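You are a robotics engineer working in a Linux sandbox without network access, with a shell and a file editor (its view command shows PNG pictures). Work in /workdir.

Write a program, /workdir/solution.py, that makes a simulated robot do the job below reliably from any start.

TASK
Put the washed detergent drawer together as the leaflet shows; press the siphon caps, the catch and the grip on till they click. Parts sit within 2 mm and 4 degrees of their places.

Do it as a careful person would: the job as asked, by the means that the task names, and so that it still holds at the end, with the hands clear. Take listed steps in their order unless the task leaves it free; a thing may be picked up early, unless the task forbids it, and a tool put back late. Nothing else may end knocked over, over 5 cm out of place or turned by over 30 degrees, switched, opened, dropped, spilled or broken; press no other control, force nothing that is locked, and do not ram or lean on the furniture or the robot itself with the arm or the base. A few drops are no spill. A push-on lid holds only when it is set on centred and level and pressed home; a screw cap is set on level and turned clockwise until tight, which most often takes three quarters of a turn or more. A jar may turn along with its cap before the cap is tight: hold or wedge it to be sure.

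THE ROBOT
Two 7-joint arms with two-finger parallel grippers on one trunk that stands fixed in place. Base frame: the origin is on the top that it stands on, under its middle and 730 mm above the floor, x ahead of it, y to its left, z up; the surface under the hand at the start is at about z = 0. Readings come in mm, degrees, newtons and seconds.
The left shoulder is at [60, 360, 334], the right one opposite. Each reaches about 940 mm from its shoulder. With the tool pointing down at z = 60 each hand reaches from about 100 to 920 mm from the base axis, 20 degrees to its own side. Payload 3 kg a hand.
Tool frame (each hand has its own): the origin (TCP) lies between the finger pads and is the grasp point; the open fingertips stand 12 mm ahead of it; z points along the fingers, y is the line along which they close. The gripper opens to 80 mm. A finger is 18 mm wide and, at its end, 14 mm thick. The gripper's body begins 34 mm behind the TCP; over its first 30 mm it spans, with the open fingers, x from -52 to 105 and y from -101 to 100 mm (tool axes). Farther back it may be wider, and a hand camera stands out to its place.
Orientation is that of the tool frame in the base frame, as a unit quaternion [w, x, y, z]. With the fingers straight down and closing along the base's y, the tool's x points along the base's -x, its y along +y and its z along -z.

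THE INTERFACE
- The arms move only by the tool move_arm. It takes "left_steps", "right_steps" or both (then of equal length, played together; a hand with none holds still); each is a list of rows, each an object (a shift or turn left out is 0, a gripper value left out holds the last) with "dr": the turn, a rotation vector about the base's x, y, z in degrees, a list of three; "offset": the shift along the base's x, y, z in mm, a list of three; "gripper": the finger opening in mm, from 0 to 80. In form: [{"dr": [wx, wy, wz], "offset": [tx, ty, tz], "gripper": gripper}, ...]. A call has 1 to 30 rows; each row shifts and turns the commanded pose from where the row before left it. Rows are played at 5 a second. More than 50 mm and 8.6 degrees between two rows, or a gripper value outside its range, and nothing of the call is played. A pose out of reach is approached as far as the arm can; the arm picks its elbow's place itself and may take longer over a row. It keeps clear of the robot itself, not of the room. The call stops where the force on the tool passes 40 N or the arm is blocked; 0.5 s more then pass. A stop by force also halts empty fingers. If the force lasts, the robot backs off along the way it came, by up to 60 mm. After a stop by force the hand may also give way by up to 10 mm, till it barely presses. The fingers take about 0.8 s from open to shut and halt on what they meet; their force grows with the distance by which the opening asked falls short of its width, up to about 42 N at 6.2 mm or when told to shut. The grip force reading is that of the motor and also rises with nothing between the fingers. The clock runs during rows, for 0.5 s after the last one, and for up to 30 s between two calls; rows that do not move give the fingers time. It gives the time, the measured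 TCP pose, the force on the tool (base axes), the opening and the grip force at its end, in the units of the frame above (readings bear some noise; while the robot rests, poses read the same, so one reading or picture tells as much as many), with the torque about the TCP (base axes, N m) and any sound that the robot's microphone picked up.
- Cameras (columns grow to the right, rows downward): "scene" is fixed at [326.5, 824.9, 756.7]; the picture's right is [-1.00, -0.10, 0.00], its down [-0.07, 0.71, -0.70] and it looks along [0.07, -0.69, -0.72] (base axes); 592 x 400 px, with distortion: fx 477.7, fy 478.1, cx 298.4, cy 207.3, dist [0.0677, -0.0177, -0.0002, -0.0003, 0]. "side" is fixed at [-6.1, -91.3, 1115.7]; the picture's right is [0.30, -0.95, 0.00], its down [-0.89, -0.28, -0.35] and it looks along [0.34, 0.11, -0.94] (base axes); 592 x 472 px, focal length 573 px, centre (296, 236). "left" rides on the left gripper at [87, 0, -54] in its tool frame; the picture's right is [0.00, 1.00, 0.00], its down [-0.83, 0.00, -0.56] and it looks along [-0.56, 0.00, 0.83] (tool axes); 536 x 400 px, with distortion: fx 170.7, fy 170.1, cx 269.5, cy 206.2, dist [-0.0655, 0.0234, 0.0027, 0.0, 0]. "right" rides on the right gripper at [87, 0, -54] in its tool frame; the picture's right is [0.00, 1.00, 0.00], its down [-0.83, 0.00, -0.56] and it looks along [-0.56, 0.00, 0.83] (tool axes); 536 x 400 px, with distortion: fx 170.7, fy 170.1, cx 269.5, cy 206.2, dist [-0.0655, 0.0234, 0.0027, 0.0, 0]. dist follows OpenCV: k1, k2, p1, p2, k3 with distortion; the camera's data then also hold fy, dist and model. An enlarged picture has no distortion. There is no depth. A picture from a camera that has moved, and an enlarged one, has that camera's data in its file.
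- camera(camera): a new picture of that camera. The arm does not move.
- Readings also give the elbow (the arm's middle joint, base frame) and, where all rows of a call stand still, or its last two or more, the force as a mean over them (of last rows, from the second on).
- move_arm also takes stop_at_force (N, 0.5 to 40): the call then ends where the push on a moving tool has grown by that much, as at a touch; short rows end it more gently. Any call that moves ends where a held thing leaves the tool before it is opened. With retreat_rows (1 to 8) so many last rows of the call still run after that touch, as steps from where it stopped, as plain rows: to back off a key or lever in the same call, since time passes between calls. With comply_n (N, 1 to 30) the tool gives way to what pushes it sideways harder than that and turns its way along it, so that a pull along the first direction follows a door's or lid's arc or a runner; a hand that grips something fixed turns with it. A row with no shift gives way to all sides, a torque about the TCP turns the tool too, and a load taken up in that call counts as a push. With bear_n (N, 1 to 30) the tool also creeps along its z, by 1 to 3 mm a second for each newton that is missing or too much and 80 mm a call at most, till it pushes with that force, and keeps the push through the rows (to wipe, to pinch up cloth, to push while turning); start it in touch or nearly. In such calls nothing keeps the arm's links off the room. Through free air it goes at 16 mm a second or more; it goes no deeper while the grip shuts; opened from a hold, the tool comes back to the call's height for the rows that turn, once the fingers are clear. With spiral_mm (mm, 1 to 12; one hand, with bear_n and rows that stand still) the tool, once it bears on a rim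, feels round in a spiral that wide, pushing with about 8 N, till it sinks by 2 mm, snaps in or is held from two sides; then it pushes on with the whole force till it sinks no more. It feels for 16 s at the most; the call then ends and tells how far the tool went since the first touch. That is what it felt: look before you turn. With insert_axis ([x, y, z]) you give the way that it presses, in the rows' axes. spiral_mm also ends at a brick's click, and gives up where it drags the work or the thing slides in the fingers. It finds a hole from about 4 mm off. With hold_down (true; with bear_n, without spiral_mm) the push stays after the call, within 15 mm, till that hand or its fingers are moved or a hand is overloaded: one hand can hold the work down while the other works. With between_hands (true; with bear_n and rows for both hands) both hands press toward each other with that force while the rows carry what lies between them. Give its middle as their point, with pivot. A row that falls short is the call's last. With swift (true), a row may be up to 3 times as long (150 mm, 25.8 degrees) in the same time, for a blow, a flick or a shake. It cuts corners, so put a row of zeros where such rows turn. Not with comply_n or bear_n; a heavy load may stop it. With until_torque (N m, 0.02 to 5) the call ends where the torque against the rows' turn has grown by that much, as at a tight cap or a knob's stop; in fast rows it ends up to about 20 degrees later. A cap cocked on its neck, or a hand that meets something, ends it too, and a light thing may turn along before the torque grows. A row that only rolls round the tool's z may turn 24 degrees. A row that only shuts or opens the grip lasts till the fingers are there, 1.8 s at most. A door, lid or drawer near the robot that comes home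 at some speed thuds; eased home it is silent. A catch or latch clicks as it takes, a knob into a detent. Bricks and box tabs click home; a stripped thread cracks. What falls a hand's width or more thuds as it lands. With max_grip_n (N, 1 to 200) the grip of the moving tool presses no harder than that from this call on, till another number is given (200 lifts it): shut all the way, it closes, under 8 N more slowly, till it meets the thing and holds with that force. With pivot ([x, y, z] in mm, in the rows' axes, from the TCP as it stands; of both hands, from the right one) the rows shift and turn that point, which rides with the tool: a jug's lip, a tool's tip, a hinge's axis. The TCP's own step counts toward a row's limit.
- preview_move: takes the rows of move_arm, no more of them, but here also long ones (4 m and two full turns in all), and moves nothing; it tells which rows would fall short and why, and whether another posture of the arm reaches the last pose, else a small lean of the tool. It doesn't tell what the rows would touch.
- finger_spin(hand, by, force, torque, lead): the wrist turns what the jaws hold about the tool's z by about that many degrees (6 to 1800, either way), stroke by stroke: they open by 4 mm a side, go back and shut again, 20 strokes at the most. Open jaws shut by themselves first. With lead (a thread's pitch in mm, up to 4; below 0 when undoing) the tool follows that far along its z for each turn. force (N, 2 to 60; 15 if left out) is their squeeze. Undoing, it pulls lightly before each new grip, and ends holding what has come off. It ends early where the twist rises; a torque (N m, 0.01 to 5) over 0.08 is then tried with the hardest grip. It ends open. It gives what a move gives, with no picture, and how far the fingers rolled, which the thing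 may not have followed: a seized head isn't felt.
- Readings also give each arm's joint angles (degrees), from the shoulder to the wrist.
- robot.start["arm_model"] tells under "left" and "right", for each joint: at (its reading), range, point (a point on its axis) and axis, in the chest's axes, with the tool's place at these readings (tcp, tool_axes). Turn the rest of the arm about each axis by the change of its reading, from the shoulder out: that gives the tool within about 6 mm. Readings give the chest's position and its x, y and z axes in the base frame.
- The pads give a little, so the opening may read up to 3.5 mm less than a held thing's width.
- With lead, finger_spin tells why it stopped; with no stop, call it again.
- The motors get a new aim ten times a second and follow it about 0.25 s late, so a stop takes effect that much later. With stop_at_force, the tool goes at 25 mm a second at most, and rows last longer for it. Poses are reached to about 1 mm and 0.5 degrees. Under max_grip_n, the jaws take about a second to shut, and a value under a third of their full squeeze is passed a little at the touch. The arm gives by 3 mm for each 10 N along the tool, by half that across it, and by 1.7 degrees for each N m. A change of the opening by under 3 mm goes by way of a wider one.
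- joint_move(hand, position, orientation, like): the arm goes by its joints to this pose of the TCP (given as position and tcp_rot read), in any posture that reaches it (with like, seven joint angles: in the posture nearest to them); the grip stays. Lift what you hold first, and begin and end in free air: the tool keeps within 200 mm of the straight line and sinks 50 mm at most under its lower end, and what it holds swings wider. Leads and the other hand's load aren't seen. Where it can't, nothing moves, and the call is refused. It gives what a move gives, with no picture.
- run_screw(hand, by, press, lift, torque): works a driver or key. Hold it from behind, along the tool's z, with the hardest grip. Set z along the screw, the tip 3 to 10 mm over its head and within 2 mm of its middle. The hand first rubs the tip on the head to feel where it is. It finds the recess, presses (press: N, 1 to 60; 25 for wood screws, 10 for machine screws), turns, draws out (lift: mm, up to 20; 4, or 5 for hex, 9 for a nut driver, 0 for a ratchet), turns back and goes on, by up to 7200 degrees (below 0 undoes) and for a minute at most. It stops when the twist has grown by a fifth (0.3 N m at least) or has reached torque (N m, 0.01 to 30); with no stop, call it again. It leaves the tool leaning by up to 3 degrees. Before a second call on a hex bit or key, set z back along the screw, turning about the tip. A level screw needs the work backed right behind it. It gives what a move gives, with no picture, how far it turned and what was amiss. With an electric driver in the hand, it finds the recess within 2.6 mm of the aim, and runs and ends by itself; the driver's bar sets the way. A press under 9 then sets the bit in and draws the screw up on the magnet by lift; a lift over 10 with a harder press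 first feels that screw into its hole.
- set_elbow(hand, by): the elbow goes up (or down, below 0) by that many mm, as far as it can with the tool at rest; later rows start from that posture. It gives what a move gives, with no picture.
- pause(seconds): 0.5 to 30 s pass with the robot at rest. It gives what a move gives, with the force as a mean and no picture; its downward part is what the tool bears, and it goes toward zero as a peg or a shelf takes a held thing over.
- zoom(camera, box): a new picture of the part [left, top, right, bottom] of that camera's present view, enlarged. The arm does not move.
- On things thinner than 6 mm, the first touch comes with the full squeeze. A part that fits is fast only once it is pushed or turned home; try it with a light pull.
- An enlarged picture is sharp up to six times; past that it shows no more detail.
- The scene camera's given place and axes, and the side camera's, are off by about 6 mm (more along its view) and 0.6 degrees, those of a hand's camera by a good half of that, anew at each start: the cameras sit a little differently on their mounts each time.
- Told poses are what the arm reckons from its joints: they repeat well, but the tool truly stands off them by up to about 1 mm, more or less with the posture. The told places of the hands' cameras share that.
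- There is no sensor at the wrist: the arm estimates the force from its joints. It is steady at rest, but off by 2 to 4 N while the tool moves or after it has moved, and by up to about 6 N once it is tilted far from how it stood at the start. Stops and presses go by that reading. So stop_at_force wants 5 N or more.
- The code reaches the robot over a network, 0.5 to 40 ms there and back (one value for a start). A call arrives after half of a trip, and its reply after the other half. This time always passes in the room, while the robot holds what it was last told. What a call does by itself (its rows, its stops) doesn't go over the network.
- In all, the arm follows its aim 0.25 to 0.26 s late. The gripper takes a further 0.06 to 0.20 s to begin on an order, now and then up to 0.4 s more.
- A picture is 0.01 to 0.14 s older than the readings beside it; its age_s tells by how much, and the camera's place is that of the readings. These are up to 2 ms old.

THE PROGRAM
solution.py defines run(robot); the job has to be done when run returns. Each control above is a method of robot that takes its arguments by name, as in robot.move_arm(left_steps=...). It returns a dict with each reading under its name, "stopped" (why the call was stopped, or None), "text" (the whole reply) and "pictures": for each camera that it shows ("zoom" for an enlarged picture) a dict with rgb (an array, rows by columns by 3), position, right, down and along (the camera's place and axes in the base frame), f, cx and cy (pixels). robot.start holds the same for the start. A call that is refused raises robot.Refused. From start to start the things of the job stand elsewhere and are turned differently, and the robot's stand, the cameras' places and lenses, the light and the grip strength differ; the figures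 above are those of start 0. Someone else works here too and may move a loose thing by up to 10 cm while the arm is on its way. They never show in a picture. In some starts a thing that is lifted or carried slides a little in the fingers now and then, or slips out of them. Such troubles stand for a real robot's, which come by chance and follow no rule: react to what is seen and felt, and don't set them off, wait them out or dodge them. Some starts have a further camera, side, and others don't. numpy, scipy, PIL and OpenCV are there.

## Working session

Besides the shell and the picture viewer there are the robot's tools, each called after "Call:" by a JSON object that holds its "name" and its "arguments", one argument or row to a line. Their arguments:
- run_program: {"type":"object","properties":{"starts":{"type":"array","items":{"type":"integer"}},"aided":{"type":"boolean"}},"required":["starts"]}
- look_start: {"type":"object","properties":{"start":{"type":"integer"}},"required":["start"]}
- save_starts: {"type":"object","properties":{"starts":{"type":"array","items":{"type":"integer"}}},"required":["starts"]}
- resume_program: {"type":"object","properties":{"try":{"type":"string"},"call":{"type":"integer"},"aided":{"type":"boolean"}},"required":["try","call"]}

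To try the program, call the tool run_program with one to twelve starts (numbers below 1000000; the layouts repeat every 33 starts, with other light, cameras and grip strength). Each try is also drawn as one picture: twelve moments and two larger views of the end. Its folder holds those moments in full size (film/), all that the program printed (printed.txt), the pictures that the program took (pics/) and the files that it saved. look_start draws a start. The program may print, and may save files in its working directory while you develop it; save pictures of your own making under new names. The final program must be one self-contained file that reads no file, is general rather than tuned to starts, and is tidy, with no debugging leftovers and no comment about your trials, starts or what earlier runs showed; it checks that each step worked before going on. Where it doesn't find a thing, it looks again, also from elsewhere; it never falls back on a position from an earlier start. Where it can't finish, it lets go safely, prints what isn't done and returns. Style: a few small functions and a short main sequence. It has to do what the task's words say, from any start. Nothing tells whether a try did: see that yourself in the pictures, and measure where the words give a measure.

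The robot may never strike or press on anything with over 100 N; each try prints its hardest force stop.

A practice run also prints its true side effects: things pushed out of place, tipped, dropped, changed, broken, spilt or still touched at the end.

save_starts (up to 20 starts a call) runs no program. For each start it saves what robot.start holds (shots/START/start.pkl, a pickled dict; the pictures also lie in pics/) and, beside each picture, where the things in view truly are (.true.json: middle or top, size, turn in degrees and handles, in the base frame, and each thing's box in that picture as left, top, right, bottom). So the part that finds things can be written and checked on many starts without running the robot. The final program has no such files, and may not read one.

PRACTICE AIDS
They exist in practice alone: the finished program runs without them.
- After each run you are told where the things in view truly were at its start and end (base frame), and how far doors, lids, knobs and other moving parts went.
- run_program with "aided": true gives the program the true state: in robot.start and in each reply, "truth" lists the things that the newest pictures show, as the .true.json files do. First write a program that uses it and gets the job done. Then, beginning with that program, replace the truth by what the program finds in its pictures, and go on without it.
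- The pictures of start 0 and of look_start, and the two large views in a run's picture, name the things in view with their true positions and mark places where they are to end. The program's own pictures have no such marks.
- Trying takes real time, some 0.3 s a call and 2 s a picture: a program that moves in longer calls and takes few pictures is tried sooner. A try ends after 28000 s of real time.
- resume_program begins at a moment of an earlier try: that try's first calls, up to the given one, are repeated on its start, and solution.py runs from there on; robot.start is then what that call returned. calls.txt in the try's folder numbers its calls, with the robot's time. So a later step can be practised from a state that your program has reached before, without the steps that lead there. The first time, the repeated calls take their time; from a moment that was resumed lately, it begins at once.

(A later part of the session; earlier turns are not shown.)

Call:
{"name": "run_program", "arguments": {
  "starts": [1071,1072,1074,1076,1077,1079,1080,1082,1083,1085,1087,1088]
}}

```text
start 1071: the program ran to its end; ended at 721 s after 352 calls; force stops 0; side effects: none; picture: runs/023_start1071/film.png
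truly, at the start (base frame, mm): detergent drawer body middle [277.0, 150.0, 28.0], turned 85.0 degrees; long divider middle [501.0, 439.0, 29.0], turned -27.0 degrees; short divider middle [348.0, 425.0, 29.0], turned -90.0 degrees; liquid gate middle [288.0, 425.0, 37.0], turned -90.0 degrees; filling cover middle [330.0, -339.0, 11.0], turned 67.0 degrees; front panel middle [547.0, -182.0, 41.0], turned 70.0 degrees; siphon cap middle [148.0, -160.0, 20.0], turned -35.0 degrees; siphon cap middle [445.0, -73.0, 20.0], turned -122.0 degrees; pull grip middle [319.0, -151.0, 8.0], turned 83.0 degrees; release catch middle [217.0, -246.0, 15.0], turned -102.0 degrees; leaflet middle [638.0, 132.0, 133.0], turned -98.0 degrees
truly, at the end (base frame, mm): detergent drawer body middle [279.0, 154.0, 28.0], turned 84.0 degrees; long divider middle [275.0, 141.0, 30.0], turned 84.0 degrees; short divider middle [241.0, 145.0, 27.0], turned 174.0 degrees; liquid gate middle [315.0, 187.0, 35.0], turned -6.0 degrees; filling cover middle [241.0, 145.0, 62.0], turned 84.0 degrees; front panel middle [264.0, 14.0, 42.0], turned 84.0 degrees; siphon cap middle [234.0, 85.0, 27.0], turned -70.0 degrees; siphon cap middle [247.0, 204.0, 27.0], turned -116.0 degrees; pull grip middle [263.0, 7.0, 84.0], turned 84.0 degrees; release catch middle [292.0, 277.0, 45.0], turned 84.0 degrees

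start 1072: the program ran to its end; ended at 784 s after 379 calls; force stops 0; side effects: none; picture: runs/023_start1072/film.png
truly, at the start (base frame, mm): detergent drawer body middle [225.0, 105.0, 28.0], turned -172.0 degrees; long divider middle [382.0, 359.0, 32.0], turned -85.0 degrees; short divider middle [348.0, 325.0, 29.0], turned -90.0 degrees; liquid gate middle [288.0, 325.0, 37.0], turned -90.0 degrees; filling cover middle [345.0, -204.0, 11.0], turned -94.0 degrees; front panel middle [591.0, -335.0, 41.0], turned -90.0 degrees; siphon cap middle [247.0, -108.0, 20.0], turned -148.0 degrees; siphon cap middle [437.0, -237.0, 20.0], turned 74.0 degrees; pull grip middle [542.0, -226.0, 8.0], turned 71.0 degrees; release catch middle [169.0, -236.0, 15.0], turned -88.0 degrees; leaflet middle [579.0, 83.0, 133.0], turned -77.0 degrees
truly, at the end (base frame, mm): detergent drawer body middle [225.0, 104.0, 28.0], turned -172.0 degrees; long divider middle [239.0, 104.0, 30.0], turned -172.0 degrees; short divider middle [244.0, 71.0, 27.0], turned -82.0 degrees; liquid gate middle [185.0, 132.0, 35.0], turned -81.0 degrees; filling cover middle [244.0, 72.0, 62.0], turned 8.0 degrees; front panel middle [364.0, 125.0, 42.0], turned -171.0 degrees; siphon cap middle [303.0, 79.0, 27.0], turned -168.0 degrees; siphon cap middle [185.0, 61.0, 27.0], turned 135.0 degrees; pull grip middle [372.0, 126.0, 84.0], turned -171.0 degrees; release catch middle [103.0, 86.0, 45.0], turned -172.0 degrees

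start 1074: the program ran to its end; ended at 634 s after 330 calls; force stops 0; side effects: none; picture: runs/023_start1074/film.png
truly, at the start (base frame, mm): detergent drawer body middle [407.0, 126.0, 28.0], turned -96.0 degrees; long divider middle [170.0, 341.0, 26.0], turned 76.0 degrees; short divider middle [348.0, 425.0, 29.0], turned -90.0 degrees; liquid gate middle [288.0, 425.0, 37.0], turned -90.0 degrees; filling cover middle [305.0, -185.0, 11.0], turned -98.0 degrees; front panel middle [504.0, -283.0, 41.0], turned -109.0 degrees; siphon cap middle [266.0, 186.0, 20.0], turned -29.0 degrees; siphon cap middle [251.0, 32.0, 20.0], turned -23.0 degrees; pull grip middle [160.0, -157.0, 8.0], turned -106.0 degrees; release catch middle [402.0, -71.0, 15.0], turned 139.0 degrees
truly, at the end (base frame, mm): detergent drawer body middle [408.0, 127.0, 28.0], turned -96.0 degrees; long divider middle [413.0, 141.0, 30.0], turned -96.0 degrees; short divider middle [446.0, 137.0, 27.0], turned -6.0 degrees; liquid gate middle [372.0, 95.0, 35.0], turned -6.0 degrees; filling cover middle [446.0, 137.0, 62.0], turned -96.0 degrees; front panel middle [424.0, 267.0, 42.0], turned -96.0 degrees; siphon cap middle [453.0, 196.0, 27.0], turned -29.0 degrees; siphon cap middle [440.0, 77.0, 27.0], turned -47.0 degrees; pull grip middle [425.0, 275.0, 84.0], turned -96.0 degrees; release catch middle [395.0, 5.0, 45.0], turned -96.0 degrees

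start 1076: the program ran to its end; ended at 886 s after 435 calls; force stops 0; side effects: none; picture: runs/023_start1076/film.png
truly, at the start (base frame, mm): detergent drawer body middle [248.0, 90.0, 28.0], turned 18.0 degrees; long divider middle [447.0, 383.0, 26.0], turned 106.0 degrees; short divider middle [348.0, 325.0, 29.0], turned -90.0 degrees; liquid gate middle [288.0, 325.0, 37.0], turned -90.0 degrees; filling cover middle [256.0, -181.0, 11.0], turned -169.0 degrees; front panel middle [433.0, -349.0, 41.0], turned 88.0 degrees; siphon cap middle [436.0, 39.0, 20.0], turned 62.0 degrees; siphon cap middle [220.0, -76.0, 20.0], turned 90.0 degrees; pull grip middle [464.0, -238.0, 8.0], turned 14.0 degrees; release catch middle [198.0, -386.0, 15.0], turned 130.0 degrees; leaflet middle [629.0, -18.0, 133.0], turned -94.0 degrees
truly, at the end (base frame, mm): detergent drawer body middle [249.0, 92.0, 28.0], turned 19.0 degrees; long divider middle [235.0, 90.0, 30.0], turned 19.0 degrees; short divider middle [224.0, 122.0, 27.0], turned -71.0 degrees; liquid gate middle [293.0, 72.0, 35.0], turned -71.0 degrees; filling cover middle [223.0, 122.0, 62.0], turned -161.0 degrees; front panel middle [115.0, 47.0, 43.0], turned 19.0 degrees; siphon cap middle [167.0, 103.0, 27.0], turned 146.0 degrees; siphon cap middle [280.0, 142.0, 27.0], turned 104.0 degrees; pull grip middle [108.0, 45.0, 84.0], turned 18.0 degrees; release catch middle [365.0, 131.0, 45.0], turned 18.0 degrees

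start 1077: the program ran to its end; ended at 845 s after 394 calls; force stops 1, the hardest at 40 N; side effects: none; picture: runs/023_start1077/film.png
truly, at the start (base frame, mm): detergent drawer body middle [156.0, 108.0, 28.0], turned -97.0 degrees; long divider middle [306.0, 283.0, 26.0], turned 0.0 degrees; short divider middle [348.0, 425.0, 29.0], turned -90.0 degrees; liquid gate middle [288.0, 425.0, 37.0], turned -90.0 degrees; filling cover middle [446.0, -242.0, 11.0], turned 170.0 degrees; front panel middle [338.0, -112.0, 41.0], turned -86.0 degrees; siphon cap middle [352.0, 103.0, 20.0], turned -137.0 degrees; siphon cap middle [498.0, -111.0, 20.0], turned -99.0 degrees; pull grip middle [201.0, -300.0, 8.0], turned 141.0 degrees; release catch middle [293.0, 51.0, 15.0], turned -101.0 degrees; leaflet middle [577.0, 255.0, 133.0], turned -81.0 degrees
truly, at the end (base frame, mm): detergent drawer body middle [175.0, 101.0, 28.0], turned -85.0 degrees; long divider middle [177.0, 115.0, 30.0], turned -85.0 degrees; short divider middle [210.0, 118.0, 27.0], turned 5.0 degrees; liquid gate middle [145.0, 63.0, 35.0], turned 5.0 degrees; filling cover middle [210.0, 118.0, 62.0], turned -86.0 degrees; front panel middle [164.0, 242.0, 42.0], turned -85.0 degrees; siphon cap middle [206.0, 178.0, 27.0], turned -108.0 degrees; siphon cap middle [216.0, 58.0, 27.0], turned -66.0 degrees; pull grip middle [163.0, 250.0, 84.0], turned -86.0 degrees; release catch middle [185.0, -22.0, 45.0], turned -86.0 degrees

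start 1079: the program ran to its end; ended at 786 s after 408 calls; force stops 1, the hardest at 40 N; side effects: none; picture: runs/023_start1079/film.png
truly, at the start (base frame, mm): detergent drawer body middle [208.0, 154.0, 28.0], turned -179.0 degrees; long divider middle [472.0, 419.0, 26.0], turned 95.0 degrees; short divider middle [348.0, 425.0, 29.0], turned -90.0 degrees; liquid gate middle [288.0, 425.0, 37.0], turned -90.0 degrees; filling cover middle [139.0, -180.0, 11.0], turned 102.0 degrees; front panel middle [433.0, 150.0, 41.0], turned -157.0 degrees; siphon cap middle [323.0, -165.0, 20.0], turned -25.0 degrees; siphon cap middle [146.0, 18.0, 20.0], turned -114.0 degrees; pull grip middle [494.0, -132.0, 8.0], turned 112.0 degrees; release catch middle [432.0, -321.0, 15.0], turned 44.0 degrees; leaflet middle [640.0, 224.0, 133.0], turned -95.0 degrees
truly, at the end (base frame, mm): detergent drawer body middle [208.0, 151.0, 28.0], turned -180.0 degrees; long divider middle [222.0, 148.0, 30.0], turned -179.0 degrees; short divider middle [223.0, 115.0, 27.0], turned -90.0 degrees; liquid gate middle [172.0, 184.0, 35.0], turned -90.0 degrees; filling cover middle [223.0, 115.0, 62.0], turned 1.0 degrees; front panel middle [349.0, 152.0, 42.0], turned -180.0 degrees; siphon cap middle [283.0, 114.0, 27.0], turned 10.0 degrees; siphon cap middle [163.0, 113.0, 27.0], turned -67.0 degrees; pull grip middle [357.0, 152.0, 84.0], turned 180.0 degrees; release catch middle [85.0, 150.0, 45.0], turned -180.0 degrees

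start 1080: the program ran to its end; ended at 702 s after 362 calls; force stops 0; side effects: none; picture: runs/023_start1080/film.png
truly, at the start (base frame, mm): detergent drawer body middle [390.0, -234.0, 28.0], turned -94.0 degrees; long divider middle [248.0, -17.0, 26.0], turned 166.0 degrees; short divider middle [348.0, 125.0, 29.0], turned -90.0 degrees; liquid gate middle [288.0, 125.0, 37.0], turned -90.0 degrees; filling cover middle [164.0, -636.0, 11.0], turned 19.0 degrees; front panel middle [583.0, -528.0, 41.0], turned -39.0 degrees; siphon cap middle [400.0, -570.0, 20.0], turned -16.0 degrees; siphon cap middle [318.0, -414.0, 20.0], turned -92.0 degrees; pull grip middle [214.0, -165.0, 8.0], turned 24.0 degrees; release catch middle [296.0, -494.0, 15.0], turned -24.0 degrees; leaflet middle [638.0, -177.0, 133.0], turned -92.0 degrees
truly, at the end (base frame, mm): detergent drawer body middle [393.0, -237.0, 28.0], turned -95.0 degrees; long divider middle [397.0, -223.0, 30.0], turned -95.0 degrees; short divider middle [430.0, -226.0, 27.0], turned 175.0 degrees; liquid gate middle [357.0, -270.0, 35.0], turned -5.0 degrees; filling cover middle [429.0, -226.0, 62.0], turned 85.0 degrees; front panel middle [405.0, -96.0, 42.0], turned -95.0 degrees; siphon cap middle [436.0, -166.0, 27.0], turned 50.0 degrees; siphon cap middle [426.0, -286.0, 27.0], turned 168.0 degrees; pull grip middle [406.0, -88.0, 84.0], turned -95.0 degrees; release catch middle [382.0, -359.0, 45.0], turned -95.0 degrees

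start 1082: the program ran to its end; ended at 790 s after 397 calls; force stops 0; side effects: none; picture: runs/023_start1082/film.png
truly, at the start (base frame, mm): detergent drawer body middle [271.0, 184.0, 28.0], turned 179.0 degrees; long divider middle [380.0, 371.0, 6.0], turned -3.0 degrees; short divider middle [348.0, 525.0, 29.0], turned -90.0 degrees; liquid gate middle [288.0, 525.0, 37.0], turned -90.0 degrees; filling cover middle [309.0, -79.0, 11.0], turned -95.0 degrees; front panel middle [132.0, -84.0, 41.0], turned -172.0 degrees; siphon cap middle [118.0, 71.0, 20.0], turned 55.0 degrees; siphon cap middle [223.0, 18.0, 20.0], turned -38.0 degrees; pull grip middle [471.0, 44.0, 8.0], turned 3.0 degrees; release catch middle [270.0, 72.0, 15.0], turned -174.0 degrees; leaflet middle [665.0, 230.0, 133.0], turned -89.0 degrees
truly, at the end (base frame, mm): detergent drawer body middle [272.0, 185.0, 28.0], turned -168.0 degrees; long divider middle [287.0, 185.0, 30.0], turned -168.0 degrees; short divider middle [294.0, 152.0, 27.0], turned 102.0 degrees; liquid gate middle [231.0, 210.0, 35.0], turned 102.0 degrees; filling cover middle [293.0, 152.0, 62.0], turned 12.0 degrees; front panel middle [410.0, 214.0, 42.0], turned -168.0 degrees; siphon cap middle [353.0, 164.0, 27.0], turned -100.0 degrees; siphon cap middle [235.0, 139.0, 27.0], turned -9.0 degrees; pull grip middle [418.0, 215.0, 84.0], turned -168.0 degrees; release catch middle [152.0, 159.0, 45.0], turned -168.0 degrees

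start 1083: the program ran to its end; ended at 651 s after 315 calls; force stops 0; side effects: none; picture: runs/023_start1083/film.png
truly, at the start (base frame, mm): detergent drawer body middle [315.0, 17.0, 28.0], turned -170.0 degrees; long divider middle [512.0, 365.0, 26.0], turned -44.0 degrees; short divider middle [348.0, 275.0, 29.0], turned -90.0 degrees; liquid gate middle [288.0, 275.0, 37.0], turned -90.0 degrees; filling cover middle [316.0, -397.0, 11.0], turned -60.0 degrees; front panel middle [261.0, -204.0, 41.0], turned 75.0 degrees; siphon cap middle [433.0, -268.0, 20.0], turned 15.0 degrees; siphon cap middle [608.0, -388.0, 20.0], turned -174.0 degrees; pull grip middle [308.0, -129.0, 8.0], turned 97.0 degrees; release catch middle [405.0, -152.0, 15.0], turned -168.0 degrees; leaflet middle [635.0, -94.0, 133.0], turned -86.0 degrees
truly, at the end (base frame, mm): detergent drawer body middle [316.0, 17.0, 28.0], turned -170.0 degrees; long divider middle [330.0, 16.0, 30.0], turned -170.0 degrees; short divider middle [337.0, -16.0, 27.0], turned -80.0 degrees; liquid gate middle [276.0, 44.0, 35.0], turned -80.0 degrees; filling cover middle [336.0, -16.0, 62.0], turned 10.0 degrees; front panel middle [455.0, 41.0, 43.0], turned -170.0 degrees; siphon cap middle [396.0, -7.0, 27.0], turned -41.0 degrees; siphon cap middle [277.0, -27.0, 27.0], turned -125.0 degrees; pull grip middle [462.0, 42.0, 84.0], turned -170.0 degrees; release catch middle [195.0, -4.0, 45.0], turned -170.0 degrees

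start 1085: the program ran to its end; ended at 609 s after 314 calls; force stops 0; side effects: none; picture: runs/023_start1085/film.png
truly, at the start (base frame, mm): detergent drawer body middle [336.0, -69.0, 28.0], turned -89.0 degrees; long divider middle [534.0, 307.0, 26.0], turned -70.0 degrees; short divider middle [348.0, 225.0, 29.0], turned -90.0 degrees; liquid gate middle [288.0, 225.0, 37.0], turned -90.0 degrees; filling cover middle [324.0, -354.0, 11.0], turned -75.0 degrees; front panel middle [588.0, -403.0, 41.0], turned -67.0 degrees; siphon cap middle [470.0, -162.0, 20.0], turned -114.0 degrees; siphon cap middle [165.0, -142.0, 20.0], turned 55.0 degrees; pull grip middle [213.0, -567.0, 8.0], turned -132.0 degrees; release catch middle [418.0, -260.0, 15.0], turned 21.0 degrees; leaflet middle [620.0, -91.0, 133.0], turned -93.0 degrees
truly, at the end (base frame, mm): detergent drawer body middle [337.0, -71.0, 28.0], turned -87.0 degrees; long divider middle [339.0, -57.0, 30.0], turned -87.0 degrees; short divider middle [373.0, -55.0, 27.0], turned -177.0 degrees; liquid gate middle [306.0, -109.0, 35.0], turned -178.0 degrees; filling cover middle [372.0, -56.0, 62.0], turned -87.0 degrees; front panel middle [331.0, 70.0, 42.0], turned -87.0 degrees; siphon cap middle [371.0, 4.0, 27.0], turned -111.0 degrees; siphon cap middle [377.0, -115.0, 27.0], turned 48.0 degrees; pull grip middle [331.0, 78.0, 84.0], turned -88.0 degrees; release catch middle [343.0, -194.0, 45.0], turned -87.0 degrees

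start 1087: the program ran to its end; ended at 640 s after 328 calls; force stops 0; side effects: none; picture: runs/023_start1087/film.png
truly, at the start (base frame, mm): detergent drawer body middle [345.0, 51.0, 28.0], turned -87.0 degrees; long divider middle [178.0, 9.0, 26.0], turned -76.0 degrees; short divider middle [348.0, 325.0, 29.0], turned -90.0 degrees; liquid gate middle [288.0, 325.0, 37.0], turned -90.0 degrees; filling cover middle [336.0, -278.0, 11.0], turned -95.0 degrees; front panel middle [495.0, -353.0, 41.0], turned 23.0 degrees; siphon cap middle [255.0, -194.0, 20.0], turned -92.0 degrees; siphon cap middle [212.0, -210.0, 20.0], turned -102.0 degrees; pull grip middle [439.0, -169.0, 8.0], turned 4.0 degrees; release catch middle [249.0, -330.0, 15.0], turned -130.0 degrees; leaflet middle [613.0, 109.0, 133.0], turned -100.0 degrees
truly, at the end (base frame, mm): detergent drawer body middle [347.0, 51.0, 28.0], turned -86.0 degrees; long divider middle [348.0, 65.0, 30.0], turned -86.0 degrees; short divider middle [382.0, 68.0, 27.0], turned -176.0 degrees; liquid gate middle [316.0, 12.0, 35.0], turned -176.0 degrees; filling cover middle [382.0, 67.0, 62.0], turned -86.0 degrees; front panel middle [336.0, 191.0, 43.0], turned -86.0 degrees; siphon cap middle [378.0, 127.0, 27.0], turned -82.0 degrees; siphon cap middle [387.0, 8.0, 27.0], turned 34.0 degrees; pull grip middle [336.0, 199.0, 84.0], turned -86.0 degrees; release catch middle [356.0, -72.0, 45.0], turned -86.0 degrees

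start 1088: the program ran to its end; ended at 692 s after 344 calls; force stops 0; side effects: none; picture: runs/023_start1088/film.png
truly, at the start (base frame, mm): detergent drawer body middle [368.0, 19.0, 28.0], turned -96.0 degrees; long divider middle [68.0, 130.0, 26.0], turned -30.0 degrees; short divider middle [348.0, 325.0, 29.0], turned -90.0 degrees; liquid gate middle [288.0, 325.0, 37.0], turned -90.0 degrees; filling cover middle [278.0, -265.0, 11.0], turned -177.0 degrees; front panel middle [471.0, -282.0, 41.0], turned 174.0 degrees; siphon cap middle [602.0, -192.0, 20.0], turned -32.0 degrees; siphon cap middle [541.0, -179.0, 20.0], turned 14.0 degrees; pull grip middle [170.0, -132.0, 8.0], turned -147.0 degrees; release catch middle [412.0, -359.0, 15.0], turned 103.0 degrees; leaflet middle [594.0, 140.0, 133.0], turned -86.0 degrees
truly, at the end (base frame, mm): detergent drawer body middle [369.0, 14.0, 28.0], turned -96.0 degrees; long divider middle [373.0, 28.0, 30.0], turned -96.0 degrees; short divider middle [406.0, 24.0, 27.0], turned 174.0 degrees; liquid gate middle [331.0, -18.0, 35.0], turned 174.0 degrees; filling cover middle [406.0, 24.0, 62.0], turned -96.0 degrees; front panel middle [384.0, 154.0, 42.0], turned -96.0 degrees; siphon cap middle [413.0, 84.0, 27.0], turned 14.0 degrees; siphon cap middle [400.0, -35.0, 27.0], turned -53.0 degrees; pull grip middle [385.0, 162.0, 84.0], turned -97.0 degrees; release catch middle [355.0, -108.0, 45.0], turned -96.0 degrees
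```

```bash
cd /workdir; cat e18.py; python e18.py 023; for d in runs/023_*; do echo "== $d"; cat $d/printed.txt | head -20; done; ls runs/023_start1071
```

```text
import glob,re,collections,sys
S=collections.defaultdict(list)
for f in sorted(glob.glob('runs/0*_start*/log.txt')):
    r=f.split('/')[1]
    if r<sys.argv[1] or r in ('020_start116','020_start138','020_start142','020_start161'): continue
    for l in open(f):
        if '> assemble' in l: th=l.split('> assemble ')[1].strip()
        if '> press_home' in l: n=0
        if 'feel_around' in l: n+=1
        if '< press_home' in l: S[th].append((r,n))
        if 'FAILED press_home' in l: S[th].append((r,'F'))
for th,v in S.items(): print(th,len(v),[(r[1:3]+':'+r[9:],n) for r,n in v if n])
== runs/023_start1071
== runs/023_start1072
== runs/023_start1074
== runs/023_start1076
== runs/023_start1077
== runs/023_start1079
== runs/023_start1080
== runs/023_start1082
== runs/023_start1083
== runs/023_start1085
== runs/023_start1087
== runs/023_start1088
calls.txt
film
film.png
pics
printed.txt
solution.py
```

```bash
cd /workdir; cat > chk23.py <<'EOF'
import numpy as np
D={
1071:"279 154 28 84;275 141 30 84;241 145 27 174;315 187 35 -6;241 145 62 84;264 14 42 84;234 85 27 0;247 204 27 0;263 7 84 84;292 277 45 84",
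1072:"225 104 28 -172;239 104 30 -172;244 71 27 -82;185 132 35 -81;244 72 62 8;364 125 42 -171;303 79 27 0;185 61 27 0;372 126 84 -171;103 86 45 -172",
1074:"408 127 28 -96;413 141 30 -96;446 137 27 -6;372 95 35 -6;446 137 62 -96;424 267 42 -96;453 196 27 0;440 77 27 0;425 275 84 -96;395 5 45 -96",
1076:"249 92 28 19;235 90 30 19;224 122 27 -71;293 72 35 -71;223 122 62 -161;115 47 43 19;167 103 27 0;280 142 27 0;108 45 84 18;365 131 45 18",
1077:"175 101 28 -85;177 115 30 -85;210 118 27 5;145 63 35 5;210 118 62 -86;164 242 42 -85;206 178 27 0;216 58 27 0;163 250 84 -86;185 -22 45 -86",
1079:"208 151 28 -180;222 148 30 -179;223 115 27 -90;172 184 35 -90;223 115 62 1;349 152 42 -180;283 114 27 0;163 113 27 0;357 152 84 180;85 150 45 -180",
1080:"393 -237 28 -95;397 -223 30 -95;430 -226 27 175;357 -270 35 -5;429 -226 62 85;405 -96 42 -95;436 -166 27 0;426 -286 27 0;406 -88 84 -95;382 -359 45 -95",
1082:"272 185 28 -168;287 185 30 -168;294 152 27 102;231 210 35 102;293 152 62 12;410 214 42 -168;353 164 27 0;235 139 27 0;418 215 84 -168;152 159 45 -168",
1083:"316 17 28 -170;330 16 30 -170;337 -16 27 -80;276 44 35 -80;336 -16 62 10;455 41 43 -170;396 -7 27 0;277 -27 27 0;462 42 84 -170;195 -4 45 -170",
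1085:"337 -71 28 -87;339 -57 30 -87;373 -55 27 -177;306 -109 35 -178;372 -56 62 -87;331 70 42 -87;371 4 27 0;377 -115 27 0;331 78 84 -88;343 -194 45 -87",
1087:"347 51 28 -86;348 65 30 -86;382 68 27 -176;316 12 35 -176;382 67 62 -86;336 191 43 -86;378 127 27 0;387 8 27 0;336 199 84 -86;356 -72 45 -86",
1088:"369 14 28 -96;373 28 30 -96;406 24 27 174;331 -18 35 174;406 24 62 -96;384 154 42 -96;413 84 27 0;400 -35 27 0;385 162 84 -97;355 -108 45 -96"}
N="long short gate cover panel blue green grip catch".split()
R=[]
for s,t in D.items():
    a=np.array([list(map(float,r.split())) for r in t.split(';')])
    ang=np.radians(a[0,3]); c,sn=np.cos(ang),np.sin(ang)
    # refine yaw from the parts (rounded numbers)
    d=a[1:,:2]-a[0,:2]; loc=d@np.array([[c,-sn],[sn,c]])
    R.append(np.column_stack([loc,a[1:,2],(a[1:,3]-a[0,3]+45)%90-45]))
R=np.array(R)
np.set_printoptions(precision=1,suppress=True)
for i,n in enumerate(N): print(n,np.median(R[:,i],0),'max dev',abs(R[:,i]-np.median(R[:,i],0)).max(0))
EOF
python chk23.py; grep -n -i -E "force|stopped" runs/023_start1077/calls.txt | grep -v stop_at_force | head; head -5 runs/023_start1077/calls.txt | cut -c1-300
```

```text
long [-13.9   2.7  30.    0. ] max dev [0.8 0.8 0.  1. ]
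short [-14.1  36.2  27.    0. ] max dev [1.2 0.9 0.  0. ]
gate [ 35.8 -33.1  35.    0. ] max dev [1.1 1.3 0.  1. ]
cover [-13.9  36.   62.    0. ] max dev [1.1 1.7 0.  1. ]
panel [-141.     0.3   42.     0. ] max dev [0.6 1.8 1.  1. ]
blue [-74.   37.2  27.   -3.5] max dev [ 1.   1.6  0.  15.5]
green [45.8 37.1 27.  -3.5] max dev [ 0.8  1.1  0.  15.5]
grip [-148.9    0.6   84.     0. ] max dev [1. 2. 0. 1.]
catch [122.9  -0.3  45.    0. ] max dev [0.8 1.3 0.  1. ]
1 1.2 s move_arm
2 2.1 s move_arm
3 3.9 s joint_move
4 5.3 s joint_move
5 5.4 s camera
```

View /workdir/runs/023_start1077/film.png

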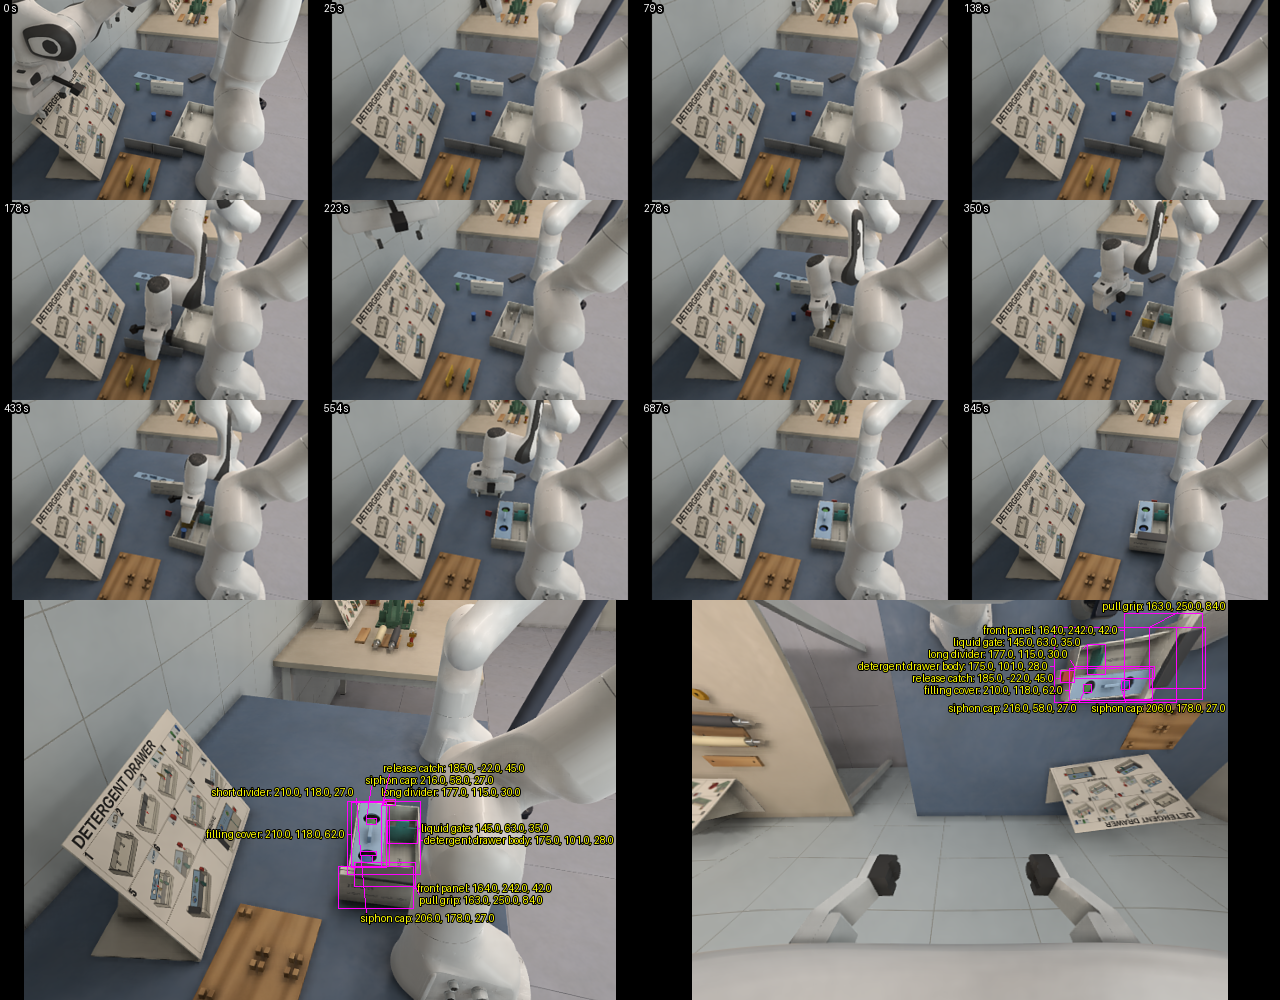

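```bash
cd /workdir; for s in 1077 1079; do awk 'NF>4' runs/023_start$s/calls.txt | head; done; grep -h -i "stopped\|Blocked" runs/02[12]_*/log.txt | cut -c1-200 | sed 's/[0-9.]\+/N/g' | sort | uniq -c | sort -rn | head -20
```

```text
     10  N   N    press_home r move_ N [  N   N -N] {'stop_at_force': N} -> [N, N, N] F [-N, N, N] w N stopped in row N (right hand): the force on the tool changed by as much as wa
      7  N   N    press_home r move_ N [  N   N -N] {'stop_at_force': N} -> [N, N, N] F [N, N, N] w N stopped in row N (right hand): the force on the tool changed by as much as was
      7  N   N    press_home r move_ N [  N   N -N] {'stop_at_force': N} -> [N, N, N] F [N, N, N] w N stopped in row N (right hand): the force on the tool changed by as much as wa
      7  N   N    press_home r move_ N [  N    N  -N] {'stop_at_force': N} -> [N, N, N] F [N, -N, N] w N stopped in row N (right hand): the force on the tool changed by as much a
      6  N   N    press_home r move_ N [  N   N -N] {'stop_at_force': N} -> [N, N, N] F [N, -N, N] w N stopped in row N (right hand): the force on the tool changed by as much as wa
      6  N   N    press_home r move_ N [  N   N -N] {'stop_at_force': N} -> [N, N, N] F [N, -N, N] w N stopped in row N (right hand): the force on the tool changed by as much as w
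      6  N   N    press_home r move_ N [  N   N -N] {'stop_at_force': N} -> [N, -N, N] F [-N, -N, N] w N stopped in row N (right hand): the force on the tool changed by as much as 
      6  N   N    press_home r move_ N [  N    N  -N] {'stop_at_force': N} -> [N, N, N] F [N, N, N] w N stopped in row N (right hand): the force on the tool changed by as much as 
      6  N   N    press_home r move_ N [  N    N  -N] {'stop_at_force': N} -> [N, N, N] F [N, N, N] w N stopped in row N (right hand): the force on the tool changed by as much as
      6  N   N    press_home r move_ N [  N    N  -N] {'stop_at_force': N} -> [N, N, N] F [N, -N, N] w N stopped in row N (right hand): the force on the tool changed by as much as
      5  N   N    press_home r move_ N [  N    N  -N] {'stop_at_force': N} -> [N, N, N] F [-N, -N, N] w N stopped in row N (right hand): the force on the tool changed by as much a
      4  N   N    press_home r move_ N [  N   N -N] {'stop_at_force': N} -> [N, N, N] F [N, -N, -N] w N stopped in row N (right hand): the force on the tool changed by as much as w
      4  N   N    press_home r move_ N [  N   N -N] {'stop_at_force': N} -> [N, N, N] F [-N, N, N] w N stopped in row N (right hand): the force on the tool changed by as much as w
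      4  N   N    press_home r move_ N [  N    N  -N] {'stop_at_force': N} -> [N, N, N] F [N, -N, N] w N heard: snap stopped in row N (right hand): the force on the tool changed
      4  N   N    press_home r move_ N [  N    N  -N] {'stop_at_force': N} -> [N, N, N] F [-N, N, N] w N stopped in row N (right hand): the force on the tool changed by as much as
      4  N   N    press_home r move_ N [  N    N  -N] {'stop_at_force': N} -> [N, N, N] F [-N, -N, N] w N stopped in row N (right hand): the force on the tool changed by as much
      4  N   N    press_home l move_ N [  N    N  -N] {'stop_at_force': N} -> [N, N, N] F [N, N, N] w N stopped in row N (left hand): the force on the tool changed by as much as 
      4  N   N    press_home l move_ N [  N    N  -N] {'stop_at_force': N} -> [N, N, N] F [-N, N, N] w N stopped in row N (left hand): the force on the tool changed by as much as 
      3  N   N    press_home r move_ N [  N   N -N] {'stop_at_force': N} -> [N, N, N] F [-N, N, N] w N stopped in row N (right hand): the force on the tool changed by as much as 
      3  N   N    press_home r move_ N [  N   N -N] {'stop_at_force': N} -> [N, N, N] F [-N, -N, N] w N stopped in row N (right hand): the force on the tool changed by as much as 
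```

```bash
cd /workdir; sed -n 520,900p solution.py
```

```text
    def things(self, *but):
        blocks = [placed(pose, grown(thing.shape.blocks, 4 * (thing in self.rough)))
                  for thing, pose in self.poses.items() if thing not in but]
        return np.vstack(blocks or [np.zeros((0, 16))])

    def assembly(self):
        """The drawer body with what is fitted to it."""
        return self.things(*set(self.poses) - {BODY, *self.fitted})

    def screens(self, thing, pose):
        """What would hide parts of a thing at this pose."""
        with self.supposing():
            self.note(thing, pose)
            return self.things(thing)

    def surroundings(self, *but):
        """All that stands on the table, with the robot at rest."""
        return np.vstack([self.obstacles(*but)[1:], *[arm.neighbours() for arm in self.arms]])

    def obstacles(self, *but):
        """The things, the table and its two walls; till the leaflet is found, all room that it might take up."""
        (far, left), wide = self.area[1], (-1500, 1500)
        room = [block((far, 1500), wide, wide, 15), block(wide, (left, 1500), wide, 15)]
        if LEAFLET not in self.poses:
            room.append(block((80, 1500), wide, (0, 275)))
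        return np.vstack([TABLE, room, self.things(*but)])


def shortest_path(lengths, passable):
    """The way from node 0 to node 1 of a graph whose links are only tested when they are needed."""
    passable = cache(passable)
    for _ in range(250):
        towards, path = dijkstra(lengths, indices=1, return_predecessors=True)[1], [0]
        while towards[path[-1]] >= 0:
            a, b = path[-1], towards[path[-1]]
            if not passable(a, b):
                lengths[a, b] = lengths[b, a] = np.inf
                lengths[[a, b]] += 40       # other links of these nodes are likely to be blocked too
                break
            path.append(b)
        if path[-1] == 1:
            return path[1:]


class Arm:
    REST = np.array([0, -40, 0, 105, 0, 115, 0.])

    def __init__(self, bench, name):
        self.bench, self.name = bench, name
        model = bench.readings['arm_model'][name]
        self.signs = np.where(np.arange(7) % 2, 1, np.sign(model['axis'][0][Z]))
        self.limits = np.sort(np.array(model['range']) * self.signs[:, None])
        mirror = np.diag([1., self.signs[0], 1, 1])     # one arm is the mirror image of the other
        self.limbs = [placed(mirror, balls) for balls in LINK_BALLS]
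        self.shoulder = shift(*np.add(bench.readings['chest position'], model['point'][0]))
        self.first_picture = bench.readings['pictures'][name]
        self.bias = np.zeros(3)                     # from the told tool position to that of the latest picture
        self.told_mount = inv(self.tool) @ camera_pose(self.first_picture)
        self.mount = self.told_mount
        self.table_tone = None                      # how its camera renders the table
        self.load = None                            # the grasp of what it holds
        self.mishaps = []                           # the tool poses at which something went wrong

    def read(self, what):
        return np.array(self.bench.readings[f'{self.name}_{what}'])

    @property
    def other(self):
        return next(arm for arm in self.bench.arms if arm is not self)

    @property
    def held(self):
        return self.load and self.load.thing

    @property
    def joints(self):
        return self.read('joint angles') * self.signs

    @property
    def opening(self):
        return float(self.read('grip_width'))

    @property
    def tool(self):
        pose = shift(*self.read('position') + self.bias)
        pose[:3, :3] = Rotation.from_quat(np.roll(self.read('tcp_rot'), -1)).as_matrix()
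        return pose

    @property
    def camera(self):
        return self.tool @ self.mount

    def tool_at(self, joints):
        return link_poses(self.shoulder, joints)[-1]

    def hand(self, tools, opening=None):
        """The blocks of the hand at these poses: empty with the given opening, or else as it is now."""
        blocks = [placed(tools, PALM + finger_blocks(self.opening if opening is None else opening))]
        if self.load and opening is None:
            blocks.append(placed(tools @ self.load.pose, self.load.thing.shape.blocks))
        return np.concatenate(blocks, -2)

    def outline(self, joints):
        links, parts = link_poses(self.shoulder, joints), self.limbs + [PALM + finger_blocks(self.opening)]
        return np.vstack([placed(self.shoulder, FOOT), *map(placed, links, parts)])

    def neighbours(self):
        """The mast, and the other arm where it rests."""
        return np.vstack([MAST, self.other.outline(self.REST)])

    def clearance(self, joints, obstacles, opening=None):
        """For each posture, the hand's distance from the obstacles, and the least of the arm's other distances."""
        links = link_poses(self.shoulder, joints)
        limbs, hand = list(map(placed, links, self.limbs)), self.hand(links[-1], opening)
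        base = np.hstack([placed(np.tile(self.shoulder, (len(joints), 1, 1)), FOOT), limbs[0], limbs[1][:, :2]])
        feet = np.vstack([placed(arm.shoulder, KEEP_OUT) for arm in self.bench.arms])
        others = [gap(np.hstack([*limbs[4:], hand]), base), gap(placed(links[-1], PALM), feet),
                  gap(np.hstack([*limbs[2:], hand]), self.neighbours()), gap(np.hstack(limbs[2:]), obstacles)]
        return gap(hand, obstacles), np.min(others, 0)

    def strain(self, joints):
        """How awkward each posture is, and how far from the present one."""
        return (norm((joints - EASY_POSTURE) * [0.5, 0.3, 1, 0.3, 1, 0.3, 0.2], axis=-1) / 100
                + norm(joints - self.joints, axis=-1) / 300 + 5 / (1 + slack(self.limits, joints).clip(0)))

    def folding(self, tool):
        """A cost for tool poses at which the arm may fold up tight, where straight moves get stuck."""
        x, y, z = (inv(tool) @ self.shoulder)[:3, 3]
        wrist_to_shoulder = np.hypot(np.hypot(x, y) - 88, z + 207)
        return np.clip((245 - wrist_to_shoulder) / 12, 0, 4) ** 2

    def misgiving(self, stroke):
        """A cost for going back to where something went wrong, the more so with the tool turned the same way."""
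        steps = [step_between(np.array(stroke), pose) for pose in self.mishaps]
        return sum(3 for step in steps for part in (step, step[:, :3]) if norm(part, axis=1).min() < 12)

    def reach(self, stroke, obstacles, opening=None):
        """The cost and posture at the stroke's first pose from which the tool best goes through the others."""
        joints = postures(self.shoulder, self.limits, stroke[-1])
        cost = np.zeros(len(joints))
        for tool in reversed(stroke):
            if not len(joints):
                break
            joints = follow(self.shoulder, joints, tool)
            free, own = self.clearance(joints, obstacles, opening)
            missed = abs(self.tool_at(joints) - tool).max((1, 2))
            good = (free > 0.5) & (own > 8) & (slack(self.limits, joints) > 2) & (missed < 0.5)
            joints, cost = joints[good], np.maximum(cost, self.strain(joints) + (30 - own) ** 2 / 100)[good]
        risk = max(map(self.folding, stroke)) + self.misgiving(stroke)
        return (cost.min() + risk, joints[cost.argmin()]) if len(joints) else NO_PLAN

    def waypoints(self, ends):
        """Postures worth trying between two others: about the straight way, above it, and close to its ends."""
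        random = self.bench.random
        vias = ends[0] + random.uniform(-0.1, 1.1, (80, 1)).clip(0, 1) * (ends[1] - ends[0])
        detours = ((self.REST - vias) * random.uniform(0, 1, vias.shape) ** np.resize((3, 0.5), 7)
                   + random.normal(0, 20, vias.shape))
        line, near = np.tile(np.linspace(*ends, 7), (3, 1)), np.tile(ends, (16, 1))
        shifts = np.vstack([np.outer(np.repeat((30, 60, 100), 7), UP), random.uniform((-70, -70, 0), 70, (32, 3))])
        bases = np.vstack([line, near])
        shifted = follow(self.shoulder, bases, np.array([shift(*step) for step in shifts]) @ self.tool_at(bases))
        return np.vstack([vias + random.uniform(0, 1, (80, 1)) * detours, shifted]).clip(*(self.limits + (6, -6)).T)

    def route(self, goal):
        """Postures that lead to the goal by clear straight moves of the joints; the margin shrinks toward the ends."""
        obstacles = np.vstack([self.bench.obstacles(self.held), self.other.outline(self.other.joints)])
        ends = np.array([self.joints, goal])
        at_ends = np.array(self.clearance(ends, obstacles))[..., None]

        def clear(joints):
            need = at_ends - 2 + margin ** 2 / 1000 * norm(joints - ends[:, None], axis=2)
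            return (np.array(self.clearance(joints, obstacles)) > need.min(1).clip(None, margin)).all(0)

        def passable(a, b):
            return clear(np.linspace(nodes[a], nodes[b], int(norm(nodes[a] - nodes[b]) / 3) + 13)).all()

        for margin in (20, 20, 14, 14, 10, 10, 6, 6, 6):
            vias = self.waypoints(ends)
            nodes = np.vstack([ends, vias[clear(vias)]])
            heights = self.tool_at(nodes)[:, Z, 3] * bool(self.load)
            lengths = norm(nodes[:, None] - nodes, axis=2) + abs(heights[:, None] - heights) / 4 + 40
            if path := shortest_path(lengths, passable):
                return nodes[path]
        raise NoWay(f'the {self.name} arm has no clear way')

    def call(self, control, **arguments):
        """Makes a move, and notices if the load is lost on the way."""
        reply = self.bench.call(control, **arguments)
        if thing := self.held:
            self.bench.note(thing, self.tool @ self.load.pose)
            if reply['stopped'] and 'stop_at_force' not in arguments:
                self.bench.call('pause', seconds=0.5)
            if self.opening < 1:
                self.load = None
                self.bench.note(thing, thing.shape.lowered(self.bench.poses[thing]))
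                self.open(80)
                raise Failed(f'the {thing.name} slipped out of the fingers')
        return reply

    def swing(self, joints, halvings=3):
        """Turns the joints straight to a posture, in shorter stages if need be."""
        tool = self.tool_at(joints)
        try:
            reply = self.call('joint_move', hand=self.name, position=tool[:3, 3].tolist(),
                              orientation=np.roll(Rotation.from_matrix(tool[:3, :3]).as_quat(), 1).tolist(),
                              like=(joints * self.signs).tolist())
        except self.bench.robot.Refused:
            if halvings:
                for stage in ((self.joints + joints) / 2, joints):
                    self.swing(stage, halvings - 1)
                return
            reply = self.slide(tool)
        self.check(reply, tool, 12)

    def check(self, reply, goal, tolerance):
        """Makes sure that a move got to its goal."""
        if norm((self.tool - goal)[:3, 3]) > tolerance:
            if reply['stopped']:
                raise Blocked(f'the {self.name} arm met something')
            raise NoWay(f'the {self.name} arm fell short')

    @contextmanager
    def attempt(self, tool):
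        """Remembers the tool pose if what is tried there fails, so that another is chosen next time."""
        try:
            yield
        except (NoWay, Blocked):
            self.mishaps.append(tool)
            raise

    def get_clear(self):
        """Lifts the hand straight up till it and its load touch nothing."""
        for _ in range(5):
            if gap(self.hand(self.tool[None]), self.bench.obstacles(self.held, self.other.held, LEAFLET)) > 1:
                return
            self.slide(shift(z=20) @ self.tool, 5, stop_at_force=12)
        raise NoWay(f'the {self.name} hand does not get clear')

    def go(self, goal):
        """Moves through free air into a posture."""
        if abs(goal - self.joints).max() < 1:
            return
        if goal is not self.REST and not self.other.load:
            self.other.go(self.REST)
        self.get_clear()
        with self.attempt(self.tool_at(goal)):
            for via in self.route(goal):
                for joints in np.linspace(self.joints, via, 2 + int(norm(via - self.joints) / 90))[1:]:
                    self.swing(joints)

    def rows(self, goal, pace):
        step = step_between(self.tool, goal)
        count = int(np.clip(np.ceil(max(norm(step[:3]) / pace, norm(step[3:]) / min(8, pace / 2))), 1, 28))
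        return [{'offset': (step[:3] / count).tolist(), 'dr': (step[3:] / count).tolist()}] * count

    def play(self, rows, **options):
        return self.call('move_arm', **{self.name + '_steps': rows}, **options)

    def slide(self, goal, pace=20, **options):
        """Moves the tool straight to a pose."""
        return self.play(self.rows(goal, pace), **options)

    def open(self, width):
        return self.play([{'gripper': float(np.clip(width, 0, 80))}])

    def picture(self, points=None):
        """A view from the hand's camera, enlarged to the given points if there are any."""
        if points is None:
            picture = self.bench.robot.camera(camera=self.name)['pictures'][self.name]
        else:
            size = np.array(self.first_picture['rgb'].shape[1::-1])
            rays, distortion = carry(inv(self.camera), points), np.array(self.first_picture.get('dist', [0.] * 5))
            pixels = cv2.projectPoints((rays / rays[:, 2:].clip(1)).clip(-2, 2), np.zeros(3), np.zeros(3),
                                       lens_of(self.first_picture), distortion)[0][:, 0]
            low = (pixels.min(0) - 12).clip(0, size - 30)
            high = (pixels.max(0) + 12).clip(low + 30, size)
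            picture = self.bench.robot.zoom(camera=self.name, box=[int(v) for v in (*low, *high)])['pictures']['zoom']
        view = View(self, picture)
        self.bias = view.tool[:3, 3] - self.read('position')
        return view

    def viewpoints(self, points, used=()):
        """Costs and postures from which the camera sees a box aslant, and not as the used views do; best first."""
        sides = points[[1, 2, 4]] - points[0]
        middle, obstacles, found = points.mean(0), self.bench.obstacles(), []
        if self.other.load:
            obstacles = np.vstack([obstacles, self.other.outline(self.other.joints)])
        near = max(190, 1.5 * norm(points - middle, axis=1).max())
        screens = np.vstack([obstacles, placed(self.shoulder, FOOT), self.neighbours()])
        screens = screens[(abs(screens[:, :3] - middle) > np.ptp(points, axis=0) / 2).any(1)]
        stances = (1, -10), (1.1, 5), (1.3, -25), (1.3, 20), (1.5, -10), (2, 0), (2, -25), (2.6, -15)
        for yaw, (far, lean) in product(range(0, 360, 24), stances):
            tool = turn(Z, yaw) @ DOWN @ turn(Y, lean)
            camera = tool @ self.mount
            eye = middle - near * far * camera[:3, Z]
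            hidden = screened((points + middle) / 2, eye, screens).mean()
            stale = sum(max(0, camera[:3, Z] @ view.camera[:3, Z] - 0.5) for view in used)
            joints = postures(self.shoulder, self.limits, shift(*eye - camera[:3, 3]) @ tool)[::3]
            facing = abs(unit(sides) @ camera[:3, Z])
            edge_on = max(0, 0.35 - facing.min()) + 1.5 * max(0, 0.7 - facing @ unit(1 / norm(sides, axis=1)))
            found += zip(self.strain(joints) + 2 * far + 6 * (hidden + stale + edge_on), joints)
        found.sort(key=COST)
        for first in range(0, len(found), 50):
            batch = found[first:first + 50]
            free = np.minimum(*self.clearance(np.array([joints for _, joints in batch]), obstacles))
            yield from (option for option, distance in zip(batch, free) if distance > 25)


# ---------------------------------------------------------------- seeing

# Ranges of lightness, of red over blue and of green, each in per cent (logarithmic) against the table's colour.
COLOURS = {'table': [(-60, 40), (-12, 11), (-5, 4)], 'white': [(-10, 130), (17, 48), (-3, 9)],
           'pale': [(22, 120), (-14, 9), (-3, 7)], 'grey': [(-110, 42), (7, 44), (-4, 7)],
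           'black': [(-130, 12), (13, 34), (-4, 5)], 'wood': [(-90, 60), (55, 108), (0, 15)],
           'yellow': [(-110, 70), (85, 190), (17, 60)], 'teal': [(-140, 50), (-60, 40), (14, 42)],
           'blue': [(-120, 60), (-100, -19), (-10, 7)], 'green': [(-110, 70), (2, 48), (22, 70)],
           'red': [(-130, 50), (55, 170), (-60, -15)], 'plain grey': [(-90, 65), (8, 29), (-4, 7)]}
SHADES = np.array([[1 / 3, 1 / 3, 1 / 3], [1, 0, -1], [-1 / 2, 1, -1 / 2]]).T * 100


def camera_pose(picture):
    pose = shift(*picture['position'])
    pose[:3, :3] = Rotation.from_matrix(np.column_stack([picture[k] for k in ('right', 'down', 'along')])).as_matrix()
    return pose


def lens_of(picture):
    return np.array([[picture['f'], 0, picture['cx'] - 0.5],
                     [0, picture.get('fy', picture['f']), picture['cy'] - 0.5], [0, 0, 1]])


class View:
    """A picture from a hand's camera."""

    def __init__(self, arm, picture):
        self.arm, self.lens = arm, lens_of(picture)
        self.tool = camera_pose(picture) @ inv(arm.told_mount)
        self.robot = np.vstack([MAST] + [each.outline(each.joints) for each in arm.bench.arms])
        self.rgb = picture['rgb']
        if 'dist' in picture:
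            self.rgb = cv2.undistort(self.rgb, self.lens, np.array(picture['dist'], float))
        self.tones = np.log(cv2.GaussianBlur(self.rgb.astype(np.float32), (0, 0), 0.7) + 12)
        self.size = np.array(self.rgb.shape[1::-1])

    @property
    def camera(self):
        return self.tool @ self.arm.mount

    def eye_in(self, pose):
        return (inv(pose) @ self.camera)[:3, 3]

    def pixels(self, points):
        rays = carry(self.lens @ inv(self.camera)[:3], points)
        return rays[..., :2] / rays[..., 2:].clip(1, None)

    def sample(self, image, points):
        pixels = self.pixels(points).astype(np.float32)
        return cv2.remap(image, pixels, None, cv2.INTER_LINEAR, borderMode=cv2.BORDER_REPLICATE)

    def shows(self, points, screens):
        inside = (abs(self.pixels(points) - self.size / 2) < self.size / 2 - 4).all(1)
        inside[inside] = ~screened(points[inside], self.camera[:3, 3], np.vstack([self.robot, screens]))
        return inside

    @cached_property
    def table(self):
        """Which pixels of a wide view show the table, the bluest of the large things in it."""
        warmth = self.tones @ SHADES[:, 1]
        return abs(warmth - np.percentile(warmth, 10) - 2) < 10

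    @property
    def table_tone(self):
        return np.median(self.tones[self.table], 0)

    @cached_property
    def shades(self):
        """Lightness, red over blue and green of each pixel, against the table around it."""
        shades = ((self.tones - self.table_tone) @ SHADES).astype(np.float32)
        nearby = cv2.GaussianBlur(np.dstack([shades * self.table[..., None], self.table]), (0, 0), 45)
        return shades - nearby[..., :3] / (nearby[..., 3:] + 0.03)
```

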